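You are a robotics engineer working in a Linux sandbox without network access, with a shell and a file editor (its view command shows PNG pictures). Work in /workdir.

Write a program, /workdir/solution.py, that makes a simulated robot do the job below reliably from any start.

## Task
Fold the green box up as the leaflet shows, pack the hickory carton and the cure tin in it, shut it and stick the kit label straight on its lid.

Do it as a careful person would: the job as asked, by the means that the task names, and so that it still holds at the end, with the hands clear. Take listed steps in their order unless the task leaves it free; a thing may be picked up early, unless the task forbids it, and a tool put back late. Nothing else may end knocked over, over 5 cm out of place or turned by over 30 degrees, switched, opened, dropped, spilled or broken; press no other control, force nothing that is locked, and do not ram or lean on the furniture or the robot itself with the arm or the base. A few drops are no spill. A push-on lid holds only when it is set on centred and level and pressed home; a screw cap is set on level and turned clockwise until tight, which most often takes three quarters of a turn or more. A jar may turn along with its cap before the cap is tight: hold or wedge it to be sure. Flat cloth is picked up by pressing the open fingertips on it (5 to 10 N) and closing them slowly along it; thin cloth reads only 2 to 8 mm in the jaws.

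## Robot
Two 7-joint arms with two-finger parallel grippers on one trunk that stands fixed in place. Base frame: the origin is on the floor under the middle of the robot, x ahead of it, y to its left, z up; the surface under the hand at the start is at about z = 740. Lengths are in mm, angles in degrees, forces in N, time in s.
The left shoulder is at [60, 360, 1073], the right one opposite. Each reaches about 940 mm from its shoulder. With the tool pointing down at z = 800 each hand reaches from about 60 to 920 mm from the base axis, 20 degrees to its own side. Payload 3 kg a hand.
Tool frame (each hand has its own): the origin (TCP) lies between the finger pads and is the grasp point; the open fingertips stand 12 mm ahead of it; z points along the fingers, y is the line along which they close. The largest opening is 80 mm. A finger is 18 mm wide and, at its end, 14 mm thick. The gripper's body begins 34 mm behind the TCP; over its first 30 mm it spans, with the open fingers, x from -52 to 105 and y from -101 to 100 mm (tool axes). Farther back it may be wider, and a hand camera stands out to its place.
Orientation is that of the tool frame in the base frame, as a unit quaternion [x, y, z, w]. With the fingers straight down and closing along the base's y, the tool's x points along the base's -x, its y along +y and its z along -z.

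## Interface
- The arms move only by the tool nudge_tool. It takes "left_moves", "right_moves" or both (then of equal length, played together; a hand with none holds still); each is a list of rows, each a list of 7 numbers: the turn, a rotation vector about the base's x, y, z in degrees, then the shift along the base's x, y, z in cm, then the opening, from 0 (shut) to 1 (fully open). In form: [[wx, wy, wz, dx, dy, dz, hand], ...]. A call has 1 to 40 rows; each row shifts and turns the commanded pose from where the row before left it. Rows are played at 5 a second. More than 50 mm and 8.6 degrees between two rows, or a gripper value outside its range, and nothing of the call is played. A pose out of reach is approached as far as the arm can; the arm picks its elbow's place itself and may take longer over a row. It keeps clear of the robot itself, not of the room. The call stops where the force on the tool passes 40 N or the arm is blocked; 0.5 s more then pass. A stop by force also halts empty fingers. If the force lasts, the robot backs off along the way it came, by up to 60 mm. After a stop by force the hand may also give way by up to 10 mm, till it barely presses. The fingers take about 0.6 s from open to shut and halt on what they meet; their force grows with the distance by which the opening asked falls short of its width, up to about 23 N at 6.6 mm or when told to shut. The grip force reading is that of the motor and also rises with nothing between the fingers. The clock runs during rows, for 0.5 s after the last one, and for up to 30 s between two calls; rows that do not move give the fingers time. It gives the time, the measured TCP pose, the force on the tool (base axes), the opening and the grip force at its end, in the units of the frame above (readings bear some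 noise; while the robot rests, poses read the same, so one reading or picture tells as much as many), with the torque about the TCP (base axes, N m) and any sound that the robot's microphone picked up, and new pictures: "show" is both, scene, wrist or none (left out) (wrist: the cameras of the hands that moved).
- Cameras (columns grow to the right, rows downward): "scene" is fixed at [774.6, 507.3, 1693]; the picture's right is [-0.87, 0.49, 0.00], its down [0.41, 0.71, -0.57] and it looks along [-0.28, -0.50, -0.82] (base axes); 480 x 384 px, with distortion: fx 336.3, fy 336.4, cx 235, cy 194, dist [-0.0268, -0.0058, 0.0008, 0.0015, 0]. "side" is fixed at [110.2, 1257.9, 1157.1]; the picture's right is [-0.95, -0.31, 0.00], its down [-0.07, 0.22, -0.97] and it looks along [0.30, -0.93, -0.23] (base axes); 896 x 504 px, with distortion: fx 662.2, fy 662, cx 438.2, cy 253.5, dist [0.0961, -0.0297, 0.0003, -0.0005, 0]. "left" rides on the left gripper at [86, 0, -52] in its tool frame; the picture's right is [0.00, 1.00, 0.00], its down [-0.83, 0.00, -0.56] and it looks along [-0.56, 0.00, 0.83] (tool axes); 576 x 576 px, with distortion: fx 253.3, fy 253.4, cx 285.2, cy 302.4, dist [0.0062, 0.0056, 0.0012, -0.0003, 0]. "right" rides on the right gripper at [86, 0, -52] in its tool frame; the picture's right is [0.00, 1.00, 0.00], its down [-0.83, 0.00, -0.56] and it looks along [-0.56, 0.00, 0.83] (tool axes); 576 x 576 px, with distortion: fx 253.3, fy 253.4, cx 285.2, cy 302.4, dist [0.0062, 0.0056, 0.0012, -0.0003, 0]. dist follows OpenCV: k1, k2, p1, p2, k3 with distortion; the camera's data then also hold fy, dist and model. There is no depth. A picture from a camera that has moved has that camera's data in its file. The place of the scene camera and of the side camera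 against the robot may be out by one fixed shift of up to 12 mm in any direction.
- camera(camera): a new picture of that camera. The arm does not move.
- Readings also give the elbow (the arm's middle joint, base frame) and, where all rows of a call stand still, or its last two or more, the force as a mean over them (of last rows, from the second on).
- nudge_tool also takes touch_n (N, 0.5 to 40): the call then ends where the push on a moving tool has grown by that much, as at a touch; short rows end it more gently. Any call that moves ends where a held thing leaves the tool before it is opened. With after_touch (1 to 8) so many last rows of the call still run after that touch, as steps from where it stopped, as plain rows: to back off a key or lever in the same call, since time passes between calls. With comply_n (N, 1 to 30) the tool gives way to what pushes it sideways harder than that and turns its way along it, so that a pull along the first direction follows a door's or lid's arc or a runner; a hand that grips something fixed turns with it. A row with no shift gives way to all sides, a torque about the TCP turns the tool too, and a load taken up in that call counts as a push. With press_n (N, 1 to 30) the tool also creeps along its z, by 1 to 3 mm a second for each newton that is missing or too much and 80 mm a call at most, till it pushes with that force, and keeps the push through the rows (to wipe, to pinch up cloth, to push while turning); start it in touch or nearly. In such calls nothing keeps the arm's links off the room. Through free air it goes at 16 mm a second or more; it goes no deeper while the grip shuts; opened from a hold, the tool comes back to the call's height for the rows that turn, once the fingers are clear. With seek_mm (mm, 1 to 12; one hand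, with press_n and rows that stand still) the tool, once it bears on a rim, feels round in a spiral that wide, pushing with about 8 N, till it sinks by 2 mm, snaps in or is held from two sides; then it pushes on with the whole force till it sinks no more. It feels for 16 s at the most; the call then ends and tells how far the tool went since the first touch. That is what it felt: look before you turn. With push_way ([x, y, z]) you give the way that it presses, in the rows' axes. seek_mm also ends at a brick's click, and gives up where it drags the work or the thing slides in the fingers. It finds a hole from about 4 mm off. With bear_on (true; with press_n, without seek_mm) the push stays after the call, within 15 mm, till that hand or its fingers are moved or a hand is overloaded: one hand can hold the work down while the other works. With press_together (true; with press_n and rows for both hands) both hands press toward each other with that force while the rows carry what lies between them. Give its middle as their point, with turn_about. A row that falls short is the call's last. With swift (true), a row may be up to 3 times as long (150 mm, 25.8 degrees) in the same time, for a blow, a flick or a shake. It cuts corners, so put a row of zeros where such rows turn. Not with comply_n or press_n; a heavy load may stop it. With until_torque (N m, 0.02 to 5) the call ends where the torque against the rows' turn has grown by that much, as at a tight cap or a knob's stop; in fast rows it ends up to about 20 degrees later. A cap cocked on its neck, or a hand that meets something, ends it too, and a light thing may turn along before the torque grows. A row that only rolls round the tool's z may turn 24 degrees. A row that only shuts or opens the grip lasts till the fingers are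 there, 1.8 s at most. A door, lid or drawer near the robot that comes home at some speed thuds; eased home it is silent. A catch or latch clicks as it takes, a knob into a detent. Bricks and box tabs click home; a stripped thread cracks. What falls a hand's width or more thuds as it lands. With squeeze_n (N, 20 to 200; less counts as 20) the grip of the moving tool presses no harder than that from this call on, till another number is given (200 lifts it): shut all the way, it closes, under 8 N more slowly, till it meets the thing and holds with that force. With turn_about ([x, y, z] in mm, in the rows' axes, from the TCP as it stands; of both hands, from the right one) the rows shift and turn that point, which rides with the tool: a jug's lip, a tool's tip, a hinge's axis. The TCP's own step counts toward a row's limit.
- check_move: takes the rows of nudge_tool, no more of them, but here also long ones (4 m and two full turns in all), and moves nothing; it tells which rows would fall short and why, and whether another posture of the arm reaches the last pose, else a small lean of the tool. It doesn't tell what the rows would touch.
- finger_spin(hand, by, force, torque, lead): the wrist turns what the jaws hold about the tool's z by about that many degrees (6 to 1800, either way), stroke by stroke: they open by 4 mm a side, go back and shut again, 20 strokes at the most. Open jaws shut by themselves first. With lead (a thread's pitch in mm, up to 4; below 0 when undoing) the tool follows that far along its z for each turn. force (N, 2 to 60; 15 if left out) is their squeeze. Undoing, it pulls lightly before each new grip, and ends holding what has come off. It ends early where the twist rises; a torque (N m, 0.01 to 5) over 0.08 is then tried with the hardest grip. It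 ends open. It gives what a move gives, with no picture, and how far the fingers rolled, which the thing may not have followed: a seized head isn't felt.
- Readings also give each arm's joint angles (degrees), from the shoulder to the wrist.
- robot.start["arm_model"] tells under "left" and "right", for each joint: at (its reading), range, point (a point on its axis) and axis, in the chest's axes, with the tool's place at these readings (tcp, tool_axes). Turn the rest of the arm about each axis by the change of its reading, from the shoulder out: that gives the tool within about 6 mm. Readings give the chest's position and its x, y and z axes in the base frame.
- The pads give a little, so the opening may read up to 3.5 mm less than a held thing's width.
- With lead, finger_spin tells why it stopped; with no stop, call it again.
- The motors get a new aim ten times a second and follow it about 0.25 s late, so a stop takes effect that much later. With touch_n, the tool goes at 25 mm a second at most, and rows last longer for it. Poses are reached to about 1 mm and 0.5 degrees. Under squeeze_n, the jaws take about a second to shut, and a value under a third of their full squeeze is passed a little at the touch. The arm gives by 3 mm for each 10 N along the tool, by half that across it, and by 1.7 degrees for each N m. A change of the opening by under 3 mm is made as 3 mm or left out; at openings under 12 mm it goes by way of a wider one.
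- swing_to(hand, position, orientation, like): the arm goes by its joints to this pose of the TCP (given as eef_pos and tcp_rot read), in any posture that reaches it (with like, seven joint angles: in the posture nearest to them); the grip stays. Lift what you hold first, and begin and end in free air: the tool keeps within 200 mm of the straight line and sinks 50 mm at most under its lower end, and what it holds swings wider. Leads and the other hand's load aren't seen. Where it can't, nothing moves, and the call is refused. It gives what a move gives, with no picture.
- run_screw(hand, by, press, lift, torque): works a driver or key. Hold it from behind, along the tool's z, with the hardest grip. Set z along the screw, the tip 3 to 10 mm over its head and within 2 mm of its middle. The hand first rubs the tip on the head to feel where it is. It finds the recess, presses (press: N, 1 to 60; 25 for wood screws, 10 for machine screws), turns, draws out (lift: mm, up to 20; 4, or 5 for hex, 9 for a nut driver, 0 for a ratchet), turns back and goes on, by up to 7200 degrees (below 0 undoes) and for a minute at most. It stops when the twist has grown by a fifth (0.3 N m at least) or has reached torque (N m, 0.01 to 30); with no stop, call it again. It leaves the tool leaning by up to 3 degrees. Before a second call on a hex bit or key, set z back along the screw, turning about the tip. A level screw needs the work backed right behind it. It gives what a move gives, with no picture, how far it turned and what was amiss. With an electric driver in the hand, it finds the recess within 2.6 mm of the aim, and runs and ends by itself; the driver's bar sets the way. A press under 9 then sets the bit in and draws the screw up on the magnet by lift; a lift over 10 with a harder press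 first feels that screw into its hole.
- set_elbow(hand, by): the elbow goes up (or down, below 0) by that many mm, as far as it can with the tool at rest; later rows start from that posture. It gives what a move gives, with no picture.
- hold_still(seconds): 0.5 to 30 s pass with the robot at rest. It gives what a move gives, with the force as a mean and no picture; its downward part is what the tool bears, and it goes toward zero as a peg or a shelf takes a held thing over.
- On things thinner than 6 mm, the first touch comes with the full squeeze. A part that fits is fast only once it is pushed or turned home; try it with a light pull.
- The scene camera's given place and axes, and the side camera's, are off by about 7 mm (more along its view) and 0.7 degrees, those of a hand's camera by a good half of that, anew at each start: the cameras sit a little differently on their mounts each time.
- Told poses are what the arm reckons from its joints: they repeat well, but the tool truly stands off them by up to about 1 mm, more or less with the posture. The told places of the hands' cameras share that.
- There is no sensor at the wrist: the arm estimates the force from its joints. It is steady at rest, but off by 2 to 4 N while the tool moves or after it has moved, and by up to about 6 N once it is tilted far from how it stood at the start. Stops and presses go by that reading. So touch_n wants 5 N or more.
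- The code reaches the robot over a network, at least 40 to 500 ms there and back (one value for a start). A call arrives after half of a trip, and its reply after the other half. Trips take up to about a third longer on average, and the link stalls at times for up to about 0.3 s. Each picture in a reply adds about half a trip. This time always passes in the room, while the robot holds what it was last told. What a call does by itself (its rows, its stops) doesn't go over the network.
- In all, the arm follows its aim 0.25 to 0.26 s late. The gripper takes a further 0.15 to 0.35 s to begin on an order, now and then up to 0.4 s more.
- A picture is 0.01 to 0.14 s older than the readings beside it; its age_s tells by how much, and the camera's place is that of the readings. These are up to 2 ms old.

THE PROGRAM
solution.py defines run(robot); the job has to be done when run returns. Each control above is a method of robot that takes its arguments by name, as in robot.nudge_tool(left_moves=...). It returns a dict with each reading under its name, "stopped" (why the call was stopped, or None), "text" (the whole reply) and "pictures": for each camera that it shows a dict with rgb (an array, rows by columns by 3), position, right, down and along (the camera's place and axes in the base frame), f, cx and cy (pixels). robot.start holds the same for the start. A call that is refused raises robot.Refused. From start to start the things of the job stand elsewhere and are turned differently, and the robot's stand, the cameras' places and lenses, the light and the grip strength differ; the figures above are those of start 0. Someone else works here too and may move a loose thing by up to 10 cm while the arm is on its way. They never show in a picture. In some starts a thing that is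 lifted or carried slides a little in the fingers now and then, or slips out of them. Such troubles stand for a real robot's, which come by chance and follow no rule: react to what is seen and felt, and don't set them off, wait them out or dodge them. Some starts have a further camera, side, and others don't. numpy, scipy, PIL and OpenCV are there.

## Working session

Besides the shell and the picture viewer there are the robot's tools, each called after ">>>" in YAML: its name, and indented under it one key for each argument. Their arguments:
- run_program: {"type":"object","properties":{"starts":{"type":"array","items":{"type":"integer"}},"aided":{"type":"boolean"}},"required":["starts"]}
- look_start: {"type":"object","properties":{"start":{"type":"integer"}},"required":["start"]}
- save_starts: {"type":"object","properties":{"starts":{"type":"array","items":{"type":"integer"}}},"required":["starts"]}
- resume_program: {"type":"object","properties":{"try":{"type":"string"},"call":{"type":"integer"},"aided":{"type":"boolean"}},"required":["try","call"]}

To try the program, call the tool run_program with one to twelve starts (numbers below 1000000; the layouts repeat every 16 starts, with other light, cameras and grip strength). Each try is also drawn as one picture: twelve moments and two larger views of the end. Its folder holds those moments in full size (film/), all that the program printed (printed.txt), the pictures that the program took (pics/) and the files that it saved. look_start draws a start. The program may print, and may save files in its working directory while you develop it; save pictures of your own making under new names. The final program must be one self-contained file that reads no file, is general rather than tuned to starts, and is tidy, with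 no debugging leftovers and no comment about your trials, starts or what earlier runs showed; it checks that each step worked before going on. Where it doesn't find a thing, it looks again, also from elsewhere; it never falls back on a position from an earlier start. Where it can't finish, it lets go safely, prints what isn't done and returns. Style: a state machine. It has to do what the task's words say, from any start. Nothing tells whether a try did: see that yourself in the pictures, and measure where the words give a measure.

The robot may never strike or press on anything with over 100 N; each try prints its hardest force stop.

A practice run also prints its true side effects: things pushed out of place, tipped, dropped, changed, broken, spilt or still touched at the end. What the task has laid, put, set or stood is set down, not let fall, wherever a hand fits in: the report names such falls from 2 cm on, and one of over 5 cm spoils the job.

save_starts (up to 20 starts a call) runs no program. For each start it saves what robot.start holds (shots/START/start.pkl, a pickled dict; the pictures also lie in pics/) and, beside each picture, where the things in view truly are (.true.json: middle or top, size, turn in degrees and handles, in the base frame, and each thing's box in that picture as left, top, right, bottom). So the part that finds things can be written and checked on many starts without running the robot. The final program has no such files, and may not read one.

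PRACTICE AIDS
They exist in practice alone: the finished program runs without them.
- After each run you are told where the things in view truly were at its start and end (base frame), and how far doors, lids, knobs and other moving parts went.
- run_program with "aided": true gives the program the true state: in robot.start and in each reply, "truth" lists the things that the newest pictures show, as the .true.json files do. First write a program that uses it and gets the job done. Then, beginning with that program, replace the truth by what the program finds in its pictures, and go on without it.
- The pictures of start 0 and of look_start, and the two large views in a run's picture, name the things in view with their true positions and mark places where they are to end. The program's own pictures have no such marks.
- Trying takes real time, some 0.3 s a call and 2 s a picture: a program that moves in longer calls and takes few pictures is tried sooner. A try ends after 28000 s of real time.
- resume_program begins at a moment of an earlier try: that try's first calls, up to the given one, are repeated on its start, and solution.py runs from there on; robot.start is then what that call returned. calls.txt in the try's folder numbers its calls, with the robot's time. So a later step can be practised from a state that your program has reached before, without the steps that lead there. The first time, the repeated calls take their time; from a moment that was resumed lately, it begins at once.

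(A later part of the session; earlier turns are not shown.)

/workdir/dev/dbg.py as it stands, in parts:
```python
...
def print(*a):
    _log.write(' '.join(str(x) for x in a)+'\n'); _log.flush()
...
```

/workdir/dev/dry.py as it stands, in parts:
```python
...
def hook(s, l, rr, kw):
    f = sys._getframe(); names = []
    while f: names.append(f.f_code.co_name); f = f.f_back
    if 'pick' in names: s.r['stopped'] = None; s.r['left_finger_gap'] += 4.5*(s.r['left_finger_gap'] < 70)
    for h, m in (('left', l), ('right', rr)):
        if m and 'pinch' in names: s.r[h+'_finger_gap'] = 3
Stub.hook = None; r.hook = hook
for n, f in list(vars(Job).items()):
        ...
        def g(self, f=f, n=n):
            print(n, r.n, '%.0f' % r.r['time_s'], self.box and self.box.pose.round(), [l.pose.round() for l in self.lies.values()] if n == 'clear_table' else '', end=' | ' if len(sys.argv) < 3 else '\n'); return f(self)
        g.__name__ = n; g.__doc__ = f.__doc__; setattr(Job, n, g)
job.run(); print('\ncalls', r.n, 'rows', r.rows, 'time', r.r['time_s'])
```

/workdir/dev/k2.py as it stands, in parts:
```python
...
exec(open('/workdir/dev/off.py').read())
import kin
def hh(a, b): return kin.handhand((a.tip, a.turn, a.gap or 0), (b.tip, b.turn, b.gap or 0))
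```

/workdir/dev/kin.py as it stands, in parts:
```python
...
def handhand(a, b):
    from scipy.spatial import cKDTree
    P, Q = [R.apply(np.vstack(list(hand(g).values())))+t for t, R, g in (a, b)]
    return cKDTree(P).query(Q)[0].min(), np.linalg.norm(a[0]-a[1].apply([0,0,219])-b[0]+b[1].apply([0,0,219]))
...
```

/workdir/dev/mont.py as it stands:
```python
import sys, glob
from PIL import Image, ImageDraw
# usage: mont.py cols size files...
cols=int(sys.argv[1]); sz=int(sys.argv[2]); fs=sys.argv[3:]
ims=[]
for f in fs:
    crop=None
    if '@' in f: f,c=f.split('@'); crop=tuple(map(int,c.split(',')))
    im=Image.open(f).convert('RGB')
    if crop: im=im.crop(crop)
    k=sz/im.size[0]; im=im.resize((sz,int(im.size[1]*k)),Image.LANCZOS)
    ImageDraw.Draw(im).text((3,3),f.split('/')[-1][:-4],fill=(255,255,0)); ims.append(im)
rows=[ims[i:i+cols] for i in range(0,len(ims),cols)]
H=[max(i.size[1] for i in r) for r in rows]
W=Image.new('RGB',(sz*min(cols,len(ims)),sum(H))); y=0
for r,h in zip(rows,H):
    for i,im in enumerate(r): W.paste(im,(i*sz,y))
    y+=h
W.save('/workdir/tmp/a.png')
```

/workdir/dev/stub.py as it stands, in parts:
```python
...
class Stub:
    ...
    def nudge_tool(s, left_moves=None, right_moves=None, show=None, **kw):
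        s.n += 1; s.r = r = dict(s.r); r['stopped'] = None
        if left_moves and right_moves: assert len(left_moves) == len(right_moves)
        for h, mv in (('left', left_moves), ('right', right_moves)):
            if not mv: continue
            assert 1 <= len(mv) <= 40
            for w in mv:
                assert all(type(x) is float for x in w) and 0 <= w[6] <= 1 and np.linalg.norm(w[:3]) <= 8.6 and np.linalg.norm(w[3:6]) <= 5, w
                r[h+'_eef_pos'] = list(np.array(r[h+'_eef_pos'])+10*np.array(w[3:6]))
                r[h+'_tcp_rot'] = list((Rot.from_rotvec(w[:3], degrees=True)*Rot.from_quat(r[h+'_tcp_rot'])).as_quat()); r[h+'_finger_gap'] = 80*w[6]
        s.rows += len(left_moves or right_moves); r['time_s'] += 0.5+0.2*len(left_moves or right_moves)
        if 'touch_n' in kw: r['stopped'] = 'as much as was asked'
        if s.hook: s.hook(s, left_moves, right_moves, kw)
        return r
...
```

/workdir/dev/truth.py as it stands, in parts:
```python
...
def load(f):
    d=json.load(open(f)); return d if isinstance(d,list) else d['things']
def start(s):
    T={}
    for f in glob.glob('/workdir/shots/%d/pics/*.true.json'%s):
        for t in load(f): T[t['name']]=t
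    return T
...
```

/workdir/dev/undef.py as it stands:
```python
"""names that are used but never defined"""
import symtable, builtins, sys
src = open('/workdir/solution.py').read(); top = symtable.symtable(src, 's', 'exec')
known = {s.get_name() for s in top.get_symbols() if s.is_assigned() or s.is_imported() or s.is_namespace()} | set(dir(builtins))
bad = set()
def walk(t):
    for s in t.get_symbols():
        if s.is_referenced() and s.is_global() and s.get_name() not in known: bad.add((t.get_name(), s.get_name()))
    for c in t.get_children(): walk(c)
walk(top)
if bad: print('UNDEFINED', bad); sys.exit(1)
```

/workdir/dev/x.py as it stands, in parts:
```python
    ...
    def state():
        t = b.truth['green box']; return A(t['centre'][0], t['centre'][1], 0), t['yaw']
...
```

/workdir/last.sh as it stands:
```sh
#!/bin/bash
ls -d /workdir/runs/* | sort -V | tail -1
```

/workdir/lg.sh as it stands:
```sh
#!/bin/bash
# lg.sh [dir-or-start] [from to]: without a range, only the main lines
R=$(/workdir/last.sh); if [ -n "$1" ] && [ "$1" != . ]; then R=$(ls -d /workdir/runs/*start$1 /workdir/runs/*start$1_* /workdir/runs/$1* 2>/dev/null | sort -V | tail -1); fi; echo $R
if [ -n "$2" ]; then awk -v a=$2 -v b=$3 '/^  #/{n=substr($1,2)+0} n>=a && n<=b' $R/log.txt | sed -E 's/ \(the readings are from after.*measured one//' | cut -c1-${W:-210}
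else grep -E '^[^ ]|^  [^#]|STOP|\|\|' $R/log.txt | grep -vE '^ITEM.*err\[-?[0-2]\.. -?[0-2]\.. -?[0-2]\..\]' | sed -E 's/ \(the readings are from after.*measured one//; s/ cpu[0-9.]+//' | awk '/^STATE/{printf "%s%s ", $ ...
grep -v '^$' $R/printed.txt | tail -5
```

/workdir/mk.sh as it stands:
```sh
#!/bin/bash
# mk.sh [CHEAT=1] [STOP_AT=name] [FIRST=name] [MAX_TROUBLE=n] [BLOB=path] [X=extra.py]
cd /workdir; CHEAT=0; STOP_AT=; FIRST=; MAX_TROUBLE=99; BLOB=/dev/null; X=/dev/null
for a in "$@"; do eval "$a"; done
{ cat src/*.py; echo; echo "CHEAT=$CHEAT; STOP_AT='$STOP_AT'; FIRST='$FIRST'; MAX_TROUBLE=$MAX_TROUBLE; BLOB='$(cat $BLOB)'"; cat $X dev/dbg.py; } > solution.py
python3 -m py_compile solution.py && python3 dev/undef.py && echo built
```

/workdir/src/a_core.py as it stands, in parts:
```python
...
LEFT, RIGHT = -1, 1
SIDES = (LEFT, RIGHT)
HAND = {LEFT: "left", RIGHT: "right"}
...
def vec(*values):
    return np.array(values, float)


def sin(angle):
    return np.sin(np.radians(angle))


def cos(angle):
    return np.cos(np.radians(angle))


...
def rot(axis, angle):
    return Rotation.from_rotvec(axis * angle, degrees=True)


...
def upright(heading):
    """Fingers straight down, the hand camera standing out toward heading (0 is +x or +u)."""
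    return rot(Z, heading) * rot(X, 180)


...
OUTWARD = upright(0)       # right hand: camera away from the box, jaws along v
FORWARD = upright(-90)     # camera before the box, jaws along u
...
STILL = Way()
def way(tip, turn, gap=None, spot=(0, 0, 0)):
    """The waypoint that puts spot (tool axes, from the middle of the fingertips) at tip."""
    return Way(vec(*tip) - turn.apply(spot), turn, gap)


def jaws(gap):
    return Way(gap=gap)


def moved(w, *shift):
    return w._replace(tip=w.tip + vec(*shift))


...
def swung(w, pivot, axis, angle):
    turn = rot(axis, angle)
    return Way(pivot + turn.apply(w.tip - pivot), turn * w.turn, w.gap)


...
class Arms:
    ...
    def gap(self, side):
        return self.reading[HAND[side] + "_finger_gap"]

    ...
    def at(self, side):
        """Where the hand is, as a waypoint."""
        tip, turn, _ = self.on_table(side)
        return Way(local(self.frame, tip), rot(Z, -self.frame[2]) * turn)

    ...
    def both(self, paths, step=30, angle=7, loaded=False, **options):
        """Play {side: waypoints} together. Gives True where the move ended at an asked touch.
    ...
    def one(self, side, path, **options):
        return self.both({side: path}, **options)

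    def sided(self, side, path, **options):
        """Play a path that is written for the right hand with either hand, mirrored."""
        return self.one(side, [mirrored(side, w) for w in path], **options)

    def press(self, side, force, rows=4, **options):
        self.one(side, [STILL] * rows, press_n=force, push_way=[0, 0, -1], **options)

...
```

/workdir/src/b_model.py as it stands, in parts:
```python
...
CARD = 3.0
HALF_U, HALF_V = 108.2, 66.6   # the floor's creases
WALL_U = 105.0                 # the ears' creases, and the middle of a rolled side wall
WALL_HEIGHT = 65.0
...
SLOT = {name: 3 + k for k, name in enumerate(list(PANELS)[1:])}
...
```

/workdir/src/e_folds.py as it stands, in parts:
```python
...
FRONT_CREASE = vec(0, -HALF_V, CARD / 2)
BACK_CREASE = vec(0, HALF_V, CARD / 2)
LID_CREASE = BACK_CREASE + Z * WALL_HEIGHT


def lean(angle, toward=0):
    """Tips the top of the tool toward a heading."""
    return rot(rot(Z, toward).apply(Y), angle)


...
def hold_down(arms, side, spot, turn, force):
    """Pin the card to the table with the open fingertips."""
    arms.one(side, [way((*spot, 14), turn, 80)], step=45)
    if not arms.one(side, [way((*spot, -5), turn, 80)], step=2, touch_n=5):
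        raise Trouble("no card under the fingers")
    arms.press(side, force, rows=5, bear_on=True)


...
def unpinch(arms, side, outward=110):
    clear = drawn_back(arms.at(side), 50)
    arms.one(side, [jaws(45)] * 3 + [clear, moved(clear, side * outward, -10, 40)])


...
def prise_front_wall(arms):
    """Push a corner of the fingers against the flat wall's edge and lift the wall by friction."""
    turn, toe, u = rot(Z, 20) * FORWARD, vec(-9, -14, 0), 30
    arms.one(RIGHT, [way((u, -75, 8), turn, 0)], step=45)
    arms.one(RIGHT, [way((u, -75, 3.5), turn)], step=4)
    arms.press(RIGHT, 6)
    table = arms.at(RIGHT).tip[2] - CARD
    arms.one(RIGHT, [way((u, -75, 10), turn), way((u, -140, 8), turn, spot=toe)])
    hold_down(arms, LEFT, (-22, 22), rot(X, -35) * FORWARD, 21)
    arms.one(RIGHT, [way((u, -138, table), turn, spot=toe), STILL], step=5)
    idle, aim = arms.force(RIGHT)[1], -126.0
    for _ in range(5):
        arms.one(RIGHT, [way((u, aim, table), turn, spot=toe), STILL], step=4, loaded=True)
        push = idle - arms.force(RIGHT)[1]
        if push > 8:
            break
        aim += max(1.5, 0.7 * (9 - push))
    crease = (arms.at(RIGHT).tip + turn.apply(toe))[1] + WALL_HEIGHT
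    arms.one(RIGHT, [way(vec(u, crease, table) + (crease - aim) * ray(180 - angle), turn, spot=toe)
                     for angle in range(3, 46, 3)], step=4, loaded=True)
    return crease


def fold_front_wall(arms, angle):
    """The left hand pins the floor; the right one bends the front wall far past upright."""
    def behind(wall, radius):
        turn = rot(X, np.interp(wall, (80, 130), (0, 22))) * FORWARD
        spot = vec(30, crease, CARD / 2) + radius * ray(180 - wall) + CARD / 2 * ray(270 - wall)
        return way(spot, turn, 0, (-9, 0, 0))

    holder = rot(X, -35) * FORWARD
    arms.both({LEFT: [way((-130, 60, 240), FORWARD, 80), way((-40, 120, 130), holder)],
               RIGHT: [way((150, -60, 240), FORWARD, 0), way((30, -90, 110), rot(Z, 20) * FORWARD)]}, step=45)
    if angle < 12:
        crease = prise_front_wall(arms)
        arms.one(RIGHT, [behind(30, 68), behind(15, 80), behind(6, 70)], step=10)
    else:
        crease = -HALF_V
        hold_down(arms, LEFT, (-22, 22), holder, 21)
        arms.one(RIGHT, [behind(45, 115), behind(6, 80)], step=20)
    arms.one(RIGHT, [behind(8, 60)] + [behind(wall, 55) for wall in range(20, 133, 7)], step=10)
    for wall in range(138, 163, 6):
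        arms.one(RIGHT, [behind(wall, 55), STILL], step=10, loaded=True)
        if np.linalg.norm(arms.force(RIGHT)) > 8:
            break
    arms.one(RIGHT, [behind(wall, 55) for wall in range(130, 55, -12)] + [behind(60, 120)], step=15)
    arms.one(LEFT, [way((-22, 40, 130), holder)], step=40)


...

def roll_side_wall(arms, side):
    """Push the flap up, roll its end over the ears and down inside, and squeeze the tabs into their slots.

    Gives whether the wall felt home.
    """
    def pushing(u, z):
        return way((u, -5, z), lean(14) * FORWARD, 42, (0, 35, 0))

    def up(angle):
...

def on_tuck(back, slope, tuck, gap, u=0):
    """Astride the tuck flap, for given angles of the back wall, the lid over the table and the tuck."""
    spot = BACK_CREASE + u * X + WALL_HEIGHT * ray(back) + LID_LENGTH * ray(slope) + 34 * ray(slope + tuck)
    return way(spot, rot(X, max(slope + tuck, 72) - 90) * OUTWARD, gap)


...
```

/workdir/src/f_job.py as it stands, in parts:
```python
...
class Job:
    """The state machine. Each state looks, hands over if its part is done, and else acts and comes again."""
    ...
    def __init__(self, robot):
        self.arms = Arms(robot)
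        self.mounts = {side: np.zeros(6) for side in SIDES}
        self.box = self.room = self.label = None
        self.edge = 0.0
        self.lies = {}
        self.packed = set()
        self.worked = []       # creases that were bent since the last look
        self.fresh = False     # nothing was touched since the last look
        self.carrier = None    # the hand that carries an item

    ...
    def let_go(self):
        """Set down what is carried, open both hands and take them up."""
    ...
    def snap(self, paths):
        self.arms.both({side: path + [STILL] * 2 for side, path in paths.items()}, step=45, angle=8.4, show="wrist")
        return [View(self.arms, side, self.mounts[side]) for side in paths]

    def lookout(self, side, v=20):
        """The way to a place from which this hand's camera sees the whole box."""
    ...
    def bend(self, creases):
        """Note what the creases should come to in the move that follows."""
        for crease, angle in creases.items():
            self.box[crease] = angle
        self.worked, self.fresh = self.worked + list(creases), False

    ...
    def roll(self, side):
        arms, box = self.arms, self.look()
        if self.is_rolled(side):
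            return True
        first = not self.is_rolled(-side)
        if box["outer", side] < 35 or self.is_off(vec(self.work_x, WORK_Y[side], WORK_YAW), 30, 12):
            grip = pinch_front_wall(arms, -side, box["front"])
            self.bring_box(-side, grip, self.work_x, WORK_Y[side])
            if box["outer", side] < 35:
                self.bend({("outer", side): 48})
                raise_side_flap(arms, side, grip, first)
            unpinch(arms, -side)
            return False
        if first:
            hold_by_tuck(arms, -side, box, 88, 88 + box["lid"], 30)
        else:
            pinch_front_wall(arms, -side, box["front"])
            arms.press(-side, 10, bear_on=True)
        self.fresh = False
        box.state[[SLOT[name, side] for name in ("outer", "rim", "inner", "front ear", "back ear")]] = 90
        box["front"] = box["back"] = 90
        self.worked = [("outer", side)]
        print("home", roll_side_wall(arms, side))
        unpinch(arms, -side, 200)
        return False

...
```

```bash
cd /workdir; python3 - <<'EOF'
p='src/e_folds.py'; s=open(p).read()
s=s.replace('turn, toe, u = rot(Z, 20) * FORWARD, vec(-9, -14, 0), 30','turn, toe, u = rot(Z, 20) * FORWARD, vec(-9, -14, 0), 12')
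s=s.replace('''    hold_down(arms, LEFT, (-22, 22), rot(X, -35) * FORWARD, 21)
''','''    hold_down(arms, LEFT, *FLOOR_HOLD)
''')
s=s.replace('''LID_CREASE = BACK_CREASE + Z * WALL_HEIGHT
''','''LID_CREASE = BACK_CREASE + Z * WALL_HEIGHT
FLOOR_HOLD = (-40, 32), rot(X, -40) * FORWARD, 21  # spot, turn and force of the hand that pins the floor
''')
s=s.replace('''np.interp(wall, (80, 130), (0, 22))) * FORWARD
        spot = vec(30, crease''','''np.interp(wall, (40, 130), (0, 28))) * FORWARD
        spot = vec(55, crease''')
s=s.replace('''    holder = rot(X, -35) * FORWARD
    arms.both({LEFT: [way((-130, 60, 240), FORWARD, 80), way((-40, 120, 130), holder)],''','''    holder = FLOOR_HOLD[1]
    arms.both({LEFT: [way((-130, 60, 240), FORWARD, 80), way((-70, 100, 130), holder)],''')
s=s.replace('hold_down(arms, LEFT, (-22, 22), holder, 21)','hold_down(arms, LEFT, *FLOOR_HOLD)')
s=s.replace('way((-22, 40, 130), holder)','way((-60, 50, 130), holder)')
a=s.index('def roll_side_wall'); b=s.index('def on_tuck')
s=s[:a]+'''def astride_wall(u, z, tilt, gap):
    """The jaws astride a side wall, the outer finger's inner face at u."""
    return way((u, -7, z), lean(tilt) * FORWARD, gap, (0, -gap / 2, 0))


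def curl_side_flap(arms, side):
    """Push the flap up with the back of a finger, and roll its end over the ears and down inside."""
    def pushing(u, z):
        return way((u, -7, z), lean(14) * FORWARD, 42, (0, 35, 0))

    def up(angle):
        return pushing(HALF_U + 114 * cos(angle), CARD / 2 + 114 * sin(angle))

    def over(angle):
        radius = np.interp(angle, (20, 80), (42, 48))
        return pushing(104 - radius * cos(angle), 68 + radius * sin(angle))

    arms.sided(side, [pushing(245, 170), pushing(240, 60), up(31)], step=35)
    arms.sided(side, [up(angle) for angle in range(40, 91, 10)], step=22, loaded=True)
    arms.sided(side, [over(angle) for angle in (80, 70, 60, 50, 40, 30, 20, 12)], step=10, loaded=True)
    arms.sided(side, [astride_wall(112, 45, 10, 42)], step=6, loaded=True)


def gather_side_flap(arms, side):
    """Take a flap that is curled already, but has sprung open, between the wide open jaws."""
    arms.sided(side, [astride_wall(220, 170, 10, 80), astride_wall(200, 55, 10, 80)][:1]
               + [astride_wall(162, 130, 10, 80), astride_wall(162, 45, 10, 80)], step=25)
    arms.sided(side, [astride_wall(112, 45, 10, 80)] + [astride_wall(112, 45, 10, gap) for gap in (68, 55, 42)],
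               step=8, loaded=True)


def seat_side_wall(arms, side):
    """Close the jaws on the curled flap and press it down with the palm until its tabs click home."""
    def settled(z, gap):
        return way((WALL_U, -7, z), FORWARD, gap)

    arms.sided(side, [astride_wall(112, 36, 6, 42), astride_wall(111, 33, 3, 33), STILL, astride_wall(110, 31, 0, 25),
                      STILL, astride_wall(110, 30, 0, 19), STILL, settled(30, 0), STILL, STILL], step=6, loaded=True)
    for _ in range(6):
        arms.sided(side, [astride_wall(110, arms.at(side).tip[2], 0, arms.gap(side) + 5), STILL], step=6)
        arms.press(side, 22, rows=6)
        z = arms.at(side).tip[2]
        arms.sided(side, [settled(z + 6, None), STILL, jaws(0), STILL, STILL, settled(z, 0), STILL], step=6)
        home = arms.gap(side) < 10.4 and arms.at(side).tip[2] < 22.7
        if home:
            break
    arms.sided(side, [jaws(28)] * 3 + [settled(100, 28), way((220, -40, 170), FORWARD)])
    return home


'''+s[b:]
s=s.replace('''[astride_wall(220, 170, 10, 80), astride_wall(200, 55, 10, 80)][:1]
               + [astride_wall(162, 130, 10, 80), astride_wall(162, 45, 10, 80)], step=25)''','''[astride_wall(u, z, 10, 80) for u, z in ((260, 170), (162, 130), (162, 45))], step=25)''')
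open(p,'w').write(s)
p='src/f_job.py'; s=open(p).read()
a=s.index('        self.fresh = False\n        box.state[[SLOT'); b=s.index('        unpinch(arms, -side, 200)')
s=s[:a]+'''        curled = box["rim", side] + box["inner", side] > 60
        self.bend({("outer", side): 50, ("rim", side): 45, ("inner", side): 60})
        (gather_side_flap if curled else curl_side_flap)(arms, side)
        if seat_side_wall(arms, side):
            box.state[[SLOT[name, side] for name in ("outer", "rim", "inner", "front ear", "back ear")]] = 90
            box["front"] = box["back"] = 90
            self.worked = [("outer", side)]
'''+s[b:]
open(p,'w').write(s)
EOF
python3 dev/dry.py 2 2>&1 | tail -3 | cut -c1-300; ./mk.sh CHEAT=1 MAX_TROUBLE=1 BLOB=runs/080_start13/state032.bin
```

```text
survey 0 0 None  | clear_table 4 13 [ 400.  124. -127.] [array([596., 422., -60.]), array([337., 431.,  83.])] | clear_table 15 34 [ 400.  124. -127.] [array([596., 422., -60.]), array([336., 468.,  90.])] | clear_table 26 51 [ 400.  124. -127.] [array([668., 444.,  90.]), array([336., 468.,  90.])]

calls 290 rows 2267 time 598.4000000000002
built
```

>>> resume_program:
  try: "080_start13"
  call: 32
  aided: true

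```text
start 13: the program ran to its end; ended at 196 s after 42 calls; force stops 0; side effects: ck box front is still touched; ck box lid is still touched; picture: runs/081_start13/film.png
truly, at the start (base frame, mm): green box middle [557.0, 101.0, 741.0], turned -84.0 degrees; hickory carton middle [721.0, 413.0, 750.0], turned -80.0 degrees; green box inside top [561.0, 101.0, 743.0], turned -84.0 degrees; cure tin middle [501.0, 439.0, 750.0], turned 119.0 degrees; kit label middle [673.0, -256.0, 815.0], turned -63.0 degrees; green box right wall top middle [577.0, -75.0, 741.0], turned to 0.0 degrees (shut 90.0, open 0.0); green box right inner wall middle [581.0, -110.0, 741.0], turned to 0.0 degrees (shut 90.0, open 0.0); green box right outer wall middle [573.0, -40.0, 741.0], turned to 0.0 degrees (shut 90.0, open 0.0); green box right front ear middle [475.0, -44.0, 741.0], turned to -0.0 degrees (shut 90.0, open 0.0); green box right back ear middle [669.0, -23.0, 741.0], turned to 0.0 degrees (shut 90.0, open 0.0); label feeder middle [697.0, -245.0, 777.0], turned -63.0 degrees; green box front wall middle [459.0, 90.0, 741.0], turned to 0.0 degrees (shut 90.0, open 0.0); green box back wall middle [656.0, 111.0, 741.0], turned to -0.0 degrees (shut 90.0, open 0.0); green box left inner wall middle [534.0, 311.0, 741.0], turned to 0.0 degrees (shut 90.0, open 0.0); green box right lid wing middle [767.0, 2.0, 741.0], turned to 0.0 degrees (shut 90.0, open 0.0); green box left wall top middle [538.0, 276.0, 741.0], turned to 0.0 degrees (shut 90.0, open 0.0)
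truly, at the end (base frame, mm): green box middle [553.0, 116.0, 815.0], turned -90.0 degrees; hickory carton middle [723.0, 415.0, 750.0], turned 0.0 degrees; green box inside top [556.0, 116.0, 812.0], turned -90.0 degrees; cure tin middle [500.0, 524.0, 750.0], turned 180.0 degrees; kit label middle [673.0, -256.0, 815.0], turned -63.0 degrees; green box left lid wing middle [705.0, 238.0, 742.0], turned to 0.3 degrees (shut 90.0, open 0.0); green box front wall middle [548.0, 116.0, 907.0], turned to 47.7 degrees (shut 90.0, open 0.0); green box lid middle [704.0, 117.0, 741.0], turned to 9.7 degrees (shut 90.0, open 0.0); green box right front ear middle [547.0, -19.0, 906.0], turned to -1.1 degrees (shut 90.0, open 0.0); green box tuck flap middle [797.0, 117.0, 742.0], turned to 0.0 degrees (shut 90.0, open 0.0); green box back wall middle [607.0, 117.0, 747.0], turned to 61.8 degrees (shut 90.0, open 0.0); green box left back ear middle [605.0, 251.0, 747.0], turned to 0.1 degrees (shut 90.0, open 0.0); green box right outer wall middle [554.0, -25.0, 815.0], turned to 0.1 degrees (shut 90.0, open 0.0); green box right wall top middle [554.0, -60.0, 815.0], turned to -0.0 degrees (shut 90.0, open 0.0); green box left outer wall middle [553.0, 257.0, 815.0], turned to 0.0 degrees (shut 90.0, open 0.0); green box right inner wall middle [554.0, -96.0, 815.0], turned to -0.0 degrees (shut 90.0, open 0.0)
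truly, parts that move: green box right wall top turns from 90 (shut) to 0 (open) degrees: 0 at the start, 0 to 0 on the way, -0 at the end; green box right inner wall turns from 90 (shut) to 0 (open) degrees: 0 at the start, 0 to 0 on the way, -0 at the end; green box right outer wall turns from 90 (shut) to 0 (open) degrees: 0 at the start, 0 to 0.3 on the way, 0.1 at the end; green box right front ear turns from 90 (shut) to 0 (open) degrees: -0 at the start, -8.2 to -0 on the way, -1.1 at the end; green box right back ear turns from 90 (shut) to 0 (open) degrees: 0 at the start, 0 to 0 on the way, 0 at the end; green box front wall turns from 90 (shut) to 0 (open) degrees: 0 at the start, 0 to 139.2 on the way, 47.7 at the end; green box back wall turns from 90 (shut) to 0 (open) degrees: -0 at the start, -0 to 61.9 on the way, 61.8 at the end; green box left inner wall turns from 90 (shut) to 0 (open) degrees: 0 at the start, 0 to 0 on the way, 0 at the end
```

```bash
cd /workdir; W=330 ./lg.sh . 38 80
```

```text
/workdir/runs/081_start13
  #38 prise_front_wall:1018 t=102 | r[2.5 -152.8 5.6] F[-2 -0 -1] g0.0 ##  box[-0 0] y-0
  #39 hold_down:968 t=103 | l[-40.0 32.2 13.3] F[2 3 1] g80.0 ##  box[-0 0] y-0
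  #40 hold_down:969 t=105 | l[-39.6 32.5 8.9] F[2 2 2] g80.0 TOUCH ##  box[-0 0] y-0
  #41 hold_down:971 t=107 | l[-39.3 33.1 8.5] F[1 -3 21] g80.0 ##  box[-0 1] y-0
  #42 prise_front_wall:1020 t=109 | r[2.0 -150.9 0.2] F[-2 0 0] g0.0 ##  box[-0 1] y-0
  #43 prise_front_wall:1023 t=110 | r[1.5 -139.7 0.9] F[-2 -2 1] g0.0 ##  box[1 2] y-0
  #44 prise_front_wall:1023 t=112 | r[1.6 -135.0 0.4] F[-3 -3 -0] g0.0 ##  box[1 3] y1
  #45 prise_front_wall:1023 t=113 | r[1.0 -133.6 0.4] F[-1 -8 1] g0.0 ##  box[1 3] y1
  #46 prise_front_wall:1023 t=114 | r[1.5 -132.3 0.4] F[-1 -8 3] g0.0 ##  box[1 4] y1
  #47 prise_front_wall:1029 t=118 | r[2.6 -113.5 43.2] F[-1 -8 -0] g0.0 ## F=41 box[2 7] y1
  #48 fold_front_wall:1046 t=122 | r[54.9 -129.7 7.4] F[-1 -0 0] g0.0 ## F=16 box[2 8] y2
  #49 fold_front_wall:1051 t=126 | r[53.8 -26.3 41.6] F[-3 -1 4] g0.0 ## F=129 box[2 11] y4
  #50 fold_front_wall:1053 t=128 | r[53.8 -22.4 38.3] F[-3 0 6] g0.0 ## F=134 box[2 11] y4
  #51 fold_front_wall:1053 t=129 | r[53.5 -19.0 35.0] F[-2 -1 8] g0.0 ## F=139 Lfe=-8 Rfe=-8 box[2 11] y4
  #52 fold_front_wall:1056 t=132 | r[56.2 -123.5 99.8] F[-2 1 -0] g0.0 ## F=75 box[2 11] y4
  #53 fold_front_wall:1057 t=134 | l[-61.0 43.9 119.8] F[1 1 -1] g80.0 ## F=75 box[2 11] y4
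STATE raise_front #53 t=134
  #54 snap:1377 t=139 | l[-249.8 21.5 361.1] F[1 -1 -0] g80.0 | r[249.9 19.1 359.8] F[-0 -1 1] g80.0 ##  box[3 11] y5
LOOK #54 q=0.92 [562 118 -85] cpu0.4 err[-1.1 -0.3 -0.3] F=75
STATE raise_back #54 t=139
  #55 pinch_front_wall:989 t=144 | r[60.4 -66.5 41.6] F[-0 -1 -0] g56.0 ## F=75 box[-0 1] y0
  #56 pinch:975 t=146 | r[60.3 -65.9 42.6] F[-1 -0 2] g2.8 ## F=89 box[1 1] y0
  #57 carry_box:1005 t=147 | r[59.8 -67.7 44.1] F[-1 1 1] g2.8 ## F=90 box[1 -1] y0
  #58 carry_box:1007 t=149 | r[60.0 -66.2 47.3] F[-1 1 -0] g2.8 ## F=88 box[0 0] y0 tilt2
  #59 carry_box:1008 t=150 | r[59.9 -66.2 42.4] F[-0 -0 2] g2.8 ## F=90 box[1 1] y0
  #60 crease_back_wall:1066 t=153 | l[-60.2 196.7 109.4] F[2 -0 1] g80.0 ## F=90 box[1 1] y0
  #61 hold_down:968 t=155 | l[-59.9 197.1 14.0] F[2 -1 1] g80.0 ## F=90 box[1 1] y0
  #62 hold_down:969 t=157 | l[-60.2 196.7 5.5] F[2 -2 1] g80.0 TOUCH ## F=90 box[1 1] y0
  #63 hold_down:971 t=159 | l[-60.2 197.0 4.9] F[0 -11 21] g80.0 ## F=89 box[1 1] y0
  #64 crease_back_wall:1068 t=163 | r[62.3 41.0 165.9] F[3 -7 3] g3.4 || right hand out of reach, approached as far as the arm can: row 17 (row 17: the arm would meet the other arm; short by 8.0 mm and 2.0 degrees) ## F=53 B=62 lid=6 box[2 45] y0 tilt68
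TROUBLE raise_back out of reach
raise_back: out of reach
  #65 let_go:1368 t=168 | r[564.6 51.1 289.1] F[-1 1 -1] g26.8 ## F=73 B=20 box[507 118] y-90 tilt20
  #66 let_go:1368 t=172 | l[696.5 193.5 279.3] F[-0 -1 -0] g80.0 ## F=73 B=20 lid=2 box[506 118] y-90 tilt20
STATE raise_back #66 t=172
  #67 snap:1377 t=175 | l[-249.5 19.7 359.0] F[2 0 2] g80.0 | r[249.6 19.7 359.8] F[-1 -2 -1] g79.8 ## F=73 box[2 6] y0 tilt20
LOOK #67 q=0.81 [501 118 -90] cpu0.4 err[-4.6 0.4 -0.0] F=90(73) LO=8(0) Lfe=4(-1) RO=9(-0) Rfe=4(-1)
  #68 pinch_front_wall:989 t=180 | r[60.7 -65.8 41.9] F[-1 -1 -0] g55.8 ## F=74 B=20 box[-0 -1] y0
  #69 pinch:975 t=182 | r[61.0 -65.7 41.8] F[0 -1 0] g2.8 ## F=86 B=20 box[2 1] y0 tilt4
  #70 crease_back_wall:1066 t=186 | l[-60.6 198.2 110.7] F[0 -2 1] g80.0 ## F=86 B=20 lid=2 box[1 1] y0 tilt4
  #71 hold_down:968 t=188 | l[-59.5 195.8 13.7] F[0 -1 2] g80.0 ## F=86 B=6 box[2 1] y0 tilt4
  #72 hold_down:969 t=190 | l[-59.9 196.3 5.3] F[0 -2 4] g80.0 TOUCH ## F=86 B=4 box[2 1] y0 tilt4
  #73 hold_down:971 t=192 | l[-59.9 196.4 4.9] F[-1 -10 21] g80.0 ## F=85 B=4 box[2 1] y0 tilt4
  #74 crease_back_wall:1068 t=196 | r[60.7 41.9 165.7] F[-3 -6 2] g2.8 || right hand out of reach, approached as far as the arm can: row 17 (row 17: the arm would meet the other arm; short by 7.0 mm and 2.0 degrees) ## F=48 B=62 lid=10 box[2 47] y0 tilt71
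TROUBLE raise_back out of reach
END
FINISHED #74 t=196
```

```bash
cd /workdir; python3 - <<'EOF'
p='dev/stub.py'; s=open(p).read()
s=s.replace("        s.rows +=","        if getattr(s, 'rowhook', None): s.rowhook(old, left_moves, right_moves)\n        s.rows +=").replace("s.n += 1; s.r = r","old = s.r; s.n += 1; s.r = r")
open(p,'w').write(s)
p='dev/dry.py'; s=open(p).read()
s=s.replace("Stub.hook = None;","""import kin
NEAR = {}; Q = {}
def segd(a, b, c, d):
    t = np.linspace(0, 1, 12)[:, None]; return np.linalg.norm((a+t*(b-a))[:, None]-(c+t*(d-c))[None], axis=-1).min()
def rowhook(old, l, rr):
    f = sys._getframe(2)
    while f.f_code.co_name in ('both', 'one', 'sided', 'press', 'snap', 'nudge_tool'): f = f.f_back
    name = f.f_code.co_name + ('<' + f.f_back.f_code.co_name if f.f_code.co_name in ('hold_down', 'pinch', 'unpinch', 'look', 'pinch_front_wall', 'hold_by_tuck', 'pinch_side_wall', 'carry_box', 'press_on_lid') else '')
    P = {h: [np.array(old[h+'_eef_pos']), Rotation.from_quat(old[h+'_tcp_rot']), old[h+'_finger_gap']] for h in ('left', 'right')}
    for i in range(len(l or rr)):
        for h, m in (('left', l), ('right', rr)):
            if m: P[h] = [P[h][0]+10*np.array(m[i][3:6]), Rotation.from_rotvec(m[i][:3], degrees=True)*P[h][1], 80*m[i][6]]
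        T = [(p+R.apply([0, 0, 12]), R, g) for p, R, g in P.values()]
        w = np.linalg.norm(T[0][0]-T[0][1].apply([0, 0, 219])-T[1][0]+T[1][1].apply([0, 0, 219])); e = NEAR.setdefault(name, [999, 999, 999, 99, ''])
        e[0] = min(e[0], w)
        if IK and (i % 2 == 0 or i == len(l or rr)-1):
            for h, m in (('left', l), ('right', rr)):
                if m or h not in Q:
                    Q[h] = kin.ik(h, P[h][0], P[h][1], Q[h][0] if h in Q else None, 14 if h in Q else 80); mar = Q[h][2].min()-Q[h][1]
                    if mar < e[3]: e[3] = mar; e[4] = '%s j%d' % (h[0], Q[h][2].argmin()+1)
            a, b = Q['left'][3], Q['right'][3]; e[2] = min(e[2], segd(a[3], a[5], b[3], b[5]), segd(a[3], a[5], b[5], T[1][0]), segd(a[5], T[0][0], b[3], b[5]))
        if np.linalg.norm(T[0][0]-T[1][0]) < 260 and i % 2 == 0: e[1] = min(e[1], kin.handhand(*T)[0])
IK = 'ik' in sys.argv
if 'near' in sys.argv: r.rowhook = rowhook
Stub.hook = None;""")
s=s.replace("if len(sys.argv) < 3 else '\\n')","if 'v' not in sys.argv else '\\n') if 'near' not in sys.argv else 0")
s=s.replace("    for h, m in (('left', l), ('right', rr)):\n        if m and 'pinch' in names","    for h, m in (('left', l), ('right', rr)):\n        if m and 'seat_side_wall' in names and m[-1][6] == 0: s.r[h+'_eef_pos'][2] = 740+12+22\n        if m and 'pinch' in names")
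s+='''for n, e in NEAR.items():
    if e[0] < 300 or e[1] < 25 or e[2] < 190 or e[3] < 6: print('%-36s wrist %3.0f hands %3.0f arm %3.0f joint %.0f %s' % (n, *e))
'''
open(p,'w').write(s)
EOF
time python3 dev/dry.py 6 near ik
```

```text
calls 279 rows 2327 time 604.9000000000002
fold_front_wall                      wrist 287 hands   1 arm 222 joint 37 r j6
prise_front_wall                     wrist 284 hands  29 arm 214 joint 56 r j4
carry_box<bring_box                  wrist 269 hands 999 arm 276 joint -65 l j6
crease_back_wall                     wrist 255 hands  84 arm 176 joint 46 r j4
fold_back_ear                        wrist 246 hands  12 arm 175 joint 27 l j4
fold_front_ear                       wrist 212 hands   3 arm 207 joint 10 l j4
raise_side_flap                      wrist 240 hands  20 arm 197 joint 17 l j4
unpinch<roll                         wrist 285 hands 999 arm 295 joint 13 l j4
curl_side_flap                       wrist 235 hands  26 arm 242 joint 25 l j4
seat_side_wall                       wrist 205 hands  19 arm 232 joint 19 l j4
pinch_side_wall<fold_wings           wrist 542 hands 999 arm 455 joint -31 l j4
pinch<pinch_side_wall                wrist 568 hands 999 arm 344 joint -18 l j6
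unpinch<fold_wings                   wrist 266 hands 999 arm 303 joint -66 l j6
look<fold_wings                      wrist 520 hands 999 arm 505 joint -48 l j4
fold_wing                            wrist 270 hands  95 arm 264 joint 41 l j4
pinch_side_wall<fold_tuck            wrist 542 hands 999 arm 327 joint 0 l j4
fold_tuck                            wrist 180 hands  43 arm 187 joint 18 l j4
hold_by_tuck<fold_tuck               wrist 273 hands  59 arm 202 joint 32 r j4
unpinch<fold_tuck                    wrist 180 hands  31 arm 178 joint 8 l j4
look<fold_tuck                       wrist 357 hands 999 arm 349 joint 2 l j4
shut_lid                             wrist 299 hands  27 arm 185 joint 26 l j4
face_label                           wrist 672 hands 999 arm 632 joint -5 r j4
peel_label                           wrist 797 hands 999 arm 725 joint 1 r j4
lay_label                            wrist 298 hands   0 arm 170 joint 18 r j4
press_on_lid<lay_label               wrist 298 hands   0 arm 170 joint 56 l j4
press_on_lid<stick_label             wrist 246 hands 109 arm 269 joint 39 l j4
look<finish                          wrist 271 hands 999 arm 312 joint 23 r j4
real	0m15.933s
user	0m15.545s
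sys	0m0.298s
```

```bash
cd /workdir; ls runs/081_start13/film | tail -4; python3 dev/mont.py 2 640 $(ls runs/081_start13/film/* | tail -3); tail -3 runs/081_start13/calls.txt | cut -c1-600; python3 - <<'EOF'
import pickle
r=pickle.load(open('/workdir/shots/13/start.pkl','rb'))
print([k for k in r]); print(r['arm_model']['left'])
EOF
```

```text
08_155s.png
09_172s.png
10_182s.png
11_196s.png
72 189.9 s nudge_tool
73 191.8 s nudge_tool
74 196.2 s nudge_tool
['stopped', 'text', 'time_s', 'left_eef_pos', 'left_tcp_rot', 'left_force', 'left_wrist_torque', 'left_finger_gap', 'left_finger_force', 'left_joint angles', 'left_elbow', 'right_eef_pos', 'right_tcp_rot', 'right_force', 'right_wrist_torque', 'right_finger_gap', 'right_finger_force', 'right_joint angles', 'right_elbow', 'chest position', 'chest axes', 'pictures', 'arm_model']
{'at': [2.42, -26.13, 1.33, 146.38, 0.66, 59.77, 3.28], 'range': [[-164.0, 164.0], [-99.0, 99.0], [-164.0, 164.0], [6.0, 174.0], [-164.0, 164.0], [-33.0, 179.0], [-209.0, 119.0]], 'point': [[60.0, 360.0, 0.0], [60.0, 360.0, 0.0], [-79.0, 365.9, 283.7], [-5.1, 360.8, 320.0], [367.5, 338.5, 197.8], [367.5, 338.5, 197.8], [455.3, 333.5, 90.8]], 'axis': [[0.0, 0.0, -1.0], [0.0422, 0.9991, 0.0], [0.44, -0.0186, -0.8978], [0.063, 0.998, 0.0102], [-0.8624, 0.0493, 0.5038], [0.0572, 0.9984, 0.0003], [0.0003, -0.0003, 1.0]], 'slides': [False, False, False, False, False, False, False], 'tcp': [455.2, 333.6, -9.2], 'tool_axes': [[-1.0, 0.0001, 0.0003], [0.0001, 1.0, 0.0003], [-0.0003, 0.0003, -1.0]]}
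```

View /workdir/tmp/a.png

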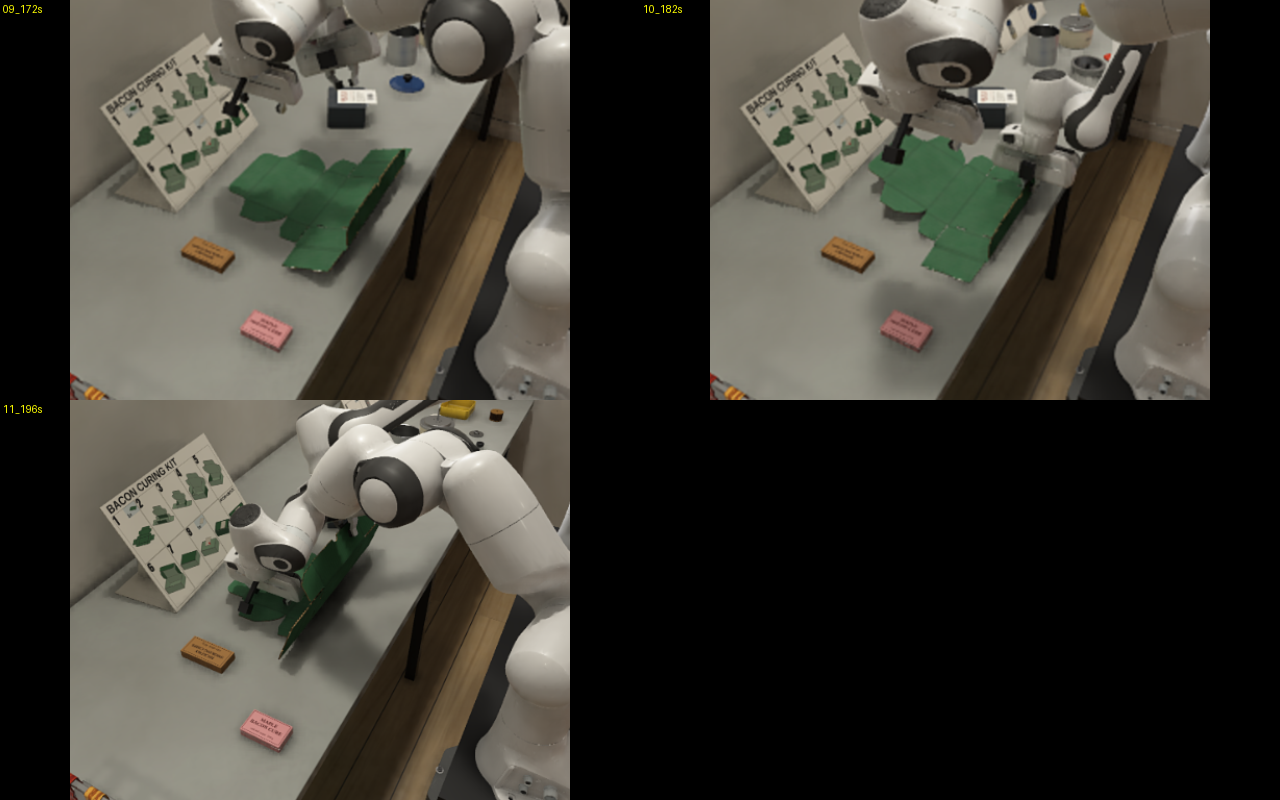

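```bash
cd /workdir; cat > tmp/x.py <<'EOF'
def _exp(job):
    a = job.arms; R = a.robot
    def show(t): print(t, *[(np.array(a.reading[HAND[s]+'_elbow']), np.array(a.reading[HAND[s]+'_joint angles'])) for s in SIDES])
    show('at start')
    job.let_go(); show('let go')
    for rep in range(3):
        a.frame = vec(500, 120, -90)
        job.snap({s: job.lookout(s) for s in SIDES}); show('lookout')
        if rep:
            for s in SIDES:
                h = HAND[s]; q = np.array(a.reading[h+'_joint angles']); 
                q[0] = s*25*rep+(10 if s < 0 else -35); q[2] = -s*25*rep
                a.reading = R.swing_to(hand=h, position=a.reading[h+'_eef_pos'], orientation=a.reading[h+'_tcp_rot'], like=list(map(float, q))); print(q, a.reading['text'][:100]); show('swung')
        holder = lean(15, 180) * upright(180); grip = way((60, -HALF_V, 142), lean(10) * OUTWARD, 56)
        a.both({LEFT: [way((-60, 197, 105), holder)], RIGHT: [grip]}); show('hold')
        try: a.one(RIGHT, [moved(swung(swung(moved(grip, 0, 0, -100), FRONT_CREASE, X, min(0.75 * k, 44)), BACK_CREASE, X, -k), 0, 0, 100) for k in np.linspace(0, 90, 10)])
        except Trouble as e: print(e)
        show('lifted')
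        a.one(RIGHT, [moved(grip, 60, 0, 100)])
Job.run = lambda self, state=None: _exp(self)
EOF
./mk.sh BLOB=runs/081_start13/state066.bin X=tmp/x.py
```

```text
built
```

>>> resume_program:
  try: "081_start13"
  call: 74

```text
start 13: the program ran to its end; ended at 254 s after 18 calls; force stops 0; side effects: none; picture: runs/082_start13/film.png
truly, at the start (base frame, mm): green box middle [557.0, 101.0, 741.0], turned -84.0 degrees; hickory carton middle [721.0, 413.0, 750.0], turned -80.0 degrees; green box inside top [561.0, 101.0, 743.0], turned -84.0 degrees; cure tin middle [501.0, 439.0, 750.0], turned 119.0 degrees; kit label middle [673.0, -256.0, 815.0], turned -63.0 degrees; green box right wall top middle [577.0, -75.0, 741.0], turned to 0.0 degrees (shut 90.0, open 0.0); green box right inner wall middle [581.0, -110.0, 741.0], turned to 0.0 degrees (shut 90.0, open 0.0); green box right outer wall middle [573.0, -40.0, 741.0], turned to 0.0 degrees (shut 90.0, open 0.0); green box right front ear middle [475.0, -44.0, 741.0], turned to -0.0 degrees (shut 90.0, open 0.0); green box right back ear middle [669.0, -23.0, 741.0], turned to 0.0 degrees (shut 90.0, open 0.0); label feeder middle [697.0, -245.0, 777.0], turned -63.0 degrees; green box front wall middle [459.0, 90.0, 741.0], turned to 0.0 degrees (shut 90.0, open 0.0); green box back wall middle [656.0, 111.0, 741.0], turned to -0.0 degrees (shut 90.0, open 0.0); green box left inner wall middle [534.0, 311.0, 741.0], turned to 0.0 degrees (shut 90.0, open 0.0); green box right lid wing middle [767.0, 2.0, 741.0], turned to 0.0 degrees (shut 90.0, open 0.0); green box left wall top middle [538.0, 276.0, 741.0], turned to 0.0 degrees (shut 90.0, open 0.0)
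truly, at the end (base frame, mm): green box middle [511.0, 116.0, 765.0], turned -90.0 degrees; hickory carton middle [723.0, 415.0, 750.0], turned 0.0 degrees; green box inside top [515.0, 116.0, 765.0], turned -90.0 degrees; cure tin middle [500.0, 524.0, 750.0], turned 180.0 degrees; kit label middle [673.0, -256.0, 815.0], turned -63.0 degrees; green box left lid wing middle [704.0, 239.0, 743.0], turned to 0.3 degrees (shut 90.0, open 0.0); green box lid middle [703.0, 117.0, 743.0], turned to 1.9 degrees (shut 90.0, open 0.0); green box back wall middle [606.0, 117.0, 742.0], turned to 19.6 degrees (shut 90.0, open 0.0); green box tuck flap middle [797.0, 118.0, 746.0], turned to 0.0 degrees (shut 90.0, open 0.0); green box left back ear middle [604.0, 252.0, 742.0], turned to 0.1 degrees (shut 90.0, open 0.0); green box right front ear middle [451.0, -19.0, 818.0], turned to -1.1 degrees (shut 90.0, open 0.0); green box front wall middle [451.0, 116.0, 819.0], turned to 75.3 degrees (shut 90.0, open 0.0); green box right lid wing middle [705.0, -4.0, 743.0], turned to 0.0 degrees (shut 90.0, open 0.0); green box left outer wall middle [510.0, 257.0, 765.0], turned to 0.1 degrees (shut 90.0, open 0.0); green box left wall top middle [510.0, 293.0, 765.0], turned to -0.0 degrees (shut 90.0, open 0.0); green box right outer wall middle [511.0, -25.0, 765.0], turned to -0.0 degrees (shut 90.0, open 0.0)
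truly, parts that move: green box right wall top turns from 90 (shut) to 0 (open) degrees: 0 at the start, 0 to 0 on the way, -0 at the end; green box right inner wall turns from 90 (shut) to 0 (open) degrees: 0 at the start, 0 to 0 on the way, -0 at the end; green box right outer wall turns from 90 (shut) to 0 (open) degrees: 0 at the start, 0 to 0.3 on the way, -0 at the end; green box right front ear turns from 90 (shut) to 0 (open) degrees: -0 at the start, -8.2 to -0 on the way, -1.1 at the end; green box right back ear turns from 90 (shut) to 0 (open) degrees: 0 at the start, 0 to 0 on the way, 0 at the end; green box front wall turns from 90 (shut) to 0 (open) degrees: 0 at the start, 0 to 139.2 on the way, 75.3 at the end; green box back wall turns from 90 (shut) to 0 (open) degrees: -0 at the start, -0 to 61.9 on the way, 19.6 at the end; green box left inner wall turns from 90 (shut) to 0 (open) degrees: 0 at the start, 0 to 0 on the way, -0 at the end
```

```bash
cd /workdir; grep -v '^  #.*F\[[^|]*$' runs/082_start13/log.txt | sed 's/array//g' | cut -c1-260; grep meet runs/082_start13/log.txt | cut -c1-260
```

```text
at start (([339, 291, 1229]), ([14, 47, 0, 98, 26, 34, -98])) (([268, -210, 1275]), ([37, 37, -5, 87, 27, 76, -66]))
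let go (([244, 321, 1340]), ([13, 20, -2, 98, 18, 60, -88])) (([263, -229, 1292]), ([34, 33, -4, 76, 25, 91, -61]))
lookout (([53, 379, 1399]), ([5, -16, -13, 130, 18, 69, -104])) (([80, -363, 1399]), ([30, -12, -9, 128, 20, 57, -79]))
hold (([298, 297, 1287]), ([16, 34, -3, 104, 25, 41, -95])) (([169, -242, 1357]), ([47, 15, 1, 130, 14, 28, -54]))
  #71  t=215 | r[59.9 53.6 264.4] F[-2 -2 -1] g56.0 || right hand out of reach, approached as far as the arm can: row 11 (row 11: the arm would meet the other arm; short by 14.0 mm and 5.0 degrees)
out of reach
lifted (([298, 298, 1288]), ([16, 34, -3, 104, 25, 41, -95])) (([271, -230, 1286]), ([31, 35, 1, 77, 24, 90, -60]))
lookout (([54, 379, 1399]), ([5, -16, -13, 130, 18, 69, -104])) (([82, -365, 1399]), ([33, -12, -11, 128, 20, 57, -78]))
  #74 swing_to 
[-15 -16 25 130 18 69 -104] time_s: 222.9
left_eef_pos: [520.3, 374.1, 1110.4]
left_tcp_rot: [0.697, 0.696, -0.123, 0.121]
left_
swung (([61, 344, 1399]), ([-21, -15, 11, 130, 24, 71, -109])) (([81, -365, 1399]), ([33, -12, -11, 128, 19, 57, -78]))
  #75 swing_to 
[-10 -12 -25 128 19 57 -78] time_s: 224.6
left_eef_pos: [520.3, 373.8, 1110.7]
left_tcp_rot: [0.697, 0.697, -0.121, 0.121]
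left_
swung (([61, 344, 1399]), ([-21, -15, 11, 130, 24, 71, -109])) (([77, -351, 1399]), ([18, -11, 2, 128, 23, 58, -81]))
hold (([308, 345, 1285]), ([-2, 35, 17, 104, 9, 39, -86])) (([184, -256, 1357]), ([33, 15, 14, 131, 7, 27, -49]))
  #77  t=232 | r[60.0 92.3 263.5] F[-2 -1 -2] g56.0 || right hand out of reach, approached as far as the arm can: row 13 (row 13: the arm is stretched; short by 4.0 mm and 1.0 degrees)
out of reach
lifted (([307, 346, 1286]), ([-2, 35, 17, 105, 9, 38, -86])) (([346, -216, 1137]), ([23, 65, 17, 30, 19, 118, -48]))
lookout (([59, 344, 1399]), ([-20, -16, 11, 130, 24, 71, -109])) (([79, -354, 1399]), ([22, -11, -1, 128, 22, 58, -80]))
  #80 swing_to 
[-40 -16 50 130 24 71 -109] time_s: 241.1
left_eef_pos: [519.7, 373.9, 1112.9]
left_tcp_rot: [0.695, 0.698, -0.121, 0.122]
left_
swung (([71, 293, 1392]), ([-51, -20, 38, 129, 32, 75, -116])) (([79, -354, 1399]), ([22, -11, -1, 128, 22, 58, -80]))
  #81 swing_to 
[15 -11 -50 128 22 58 -80] time_s: 242.8
left_eef_pos: [519.3, 374.4, 1112.1]
left_tcp_rot: [0.695, 0.698, -0.121, 0.122]
left_
swung (([71, 293, 1392]), ([-51, -20, 38, 129, 32, 75, -116])) (([87, -377, 1398]), ([44, -12, -22, 128, 17, 57, -76]))
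hold (([318, 400, 1270]), ([-19, 40, 35, 104, -12, 39, -72])) (([161, -233, 1356]), ([55, 15, -7, 130, 18, 28, -57]))
  #83  t=251 | r[59.6 91.8 263.7] F[-4 -3 -2] g56.0 || right hand out of reach, approached as far as the arm can: row 13 (row 13: the arm is stretched; short by 5.0 mm and 2.0 degrees)
out of reach
lifted (([318, 400, 1270]), ([-19, 40, 35, 104, -12, 39, -72])) (([342, -211, 1142]), ([29, 63, -4, 30, 36, 119, -52]))
FINISHED #84 t=254
  #71  t=215 | r[59.9 53.6 264.4] F[-2 -2 -1] g56.0 || right hand out of reach, approached as far as the arm can: row 11 (row 11: the arm would meet the other arm; short by 14.0 mm and 5.0 degrees)
```

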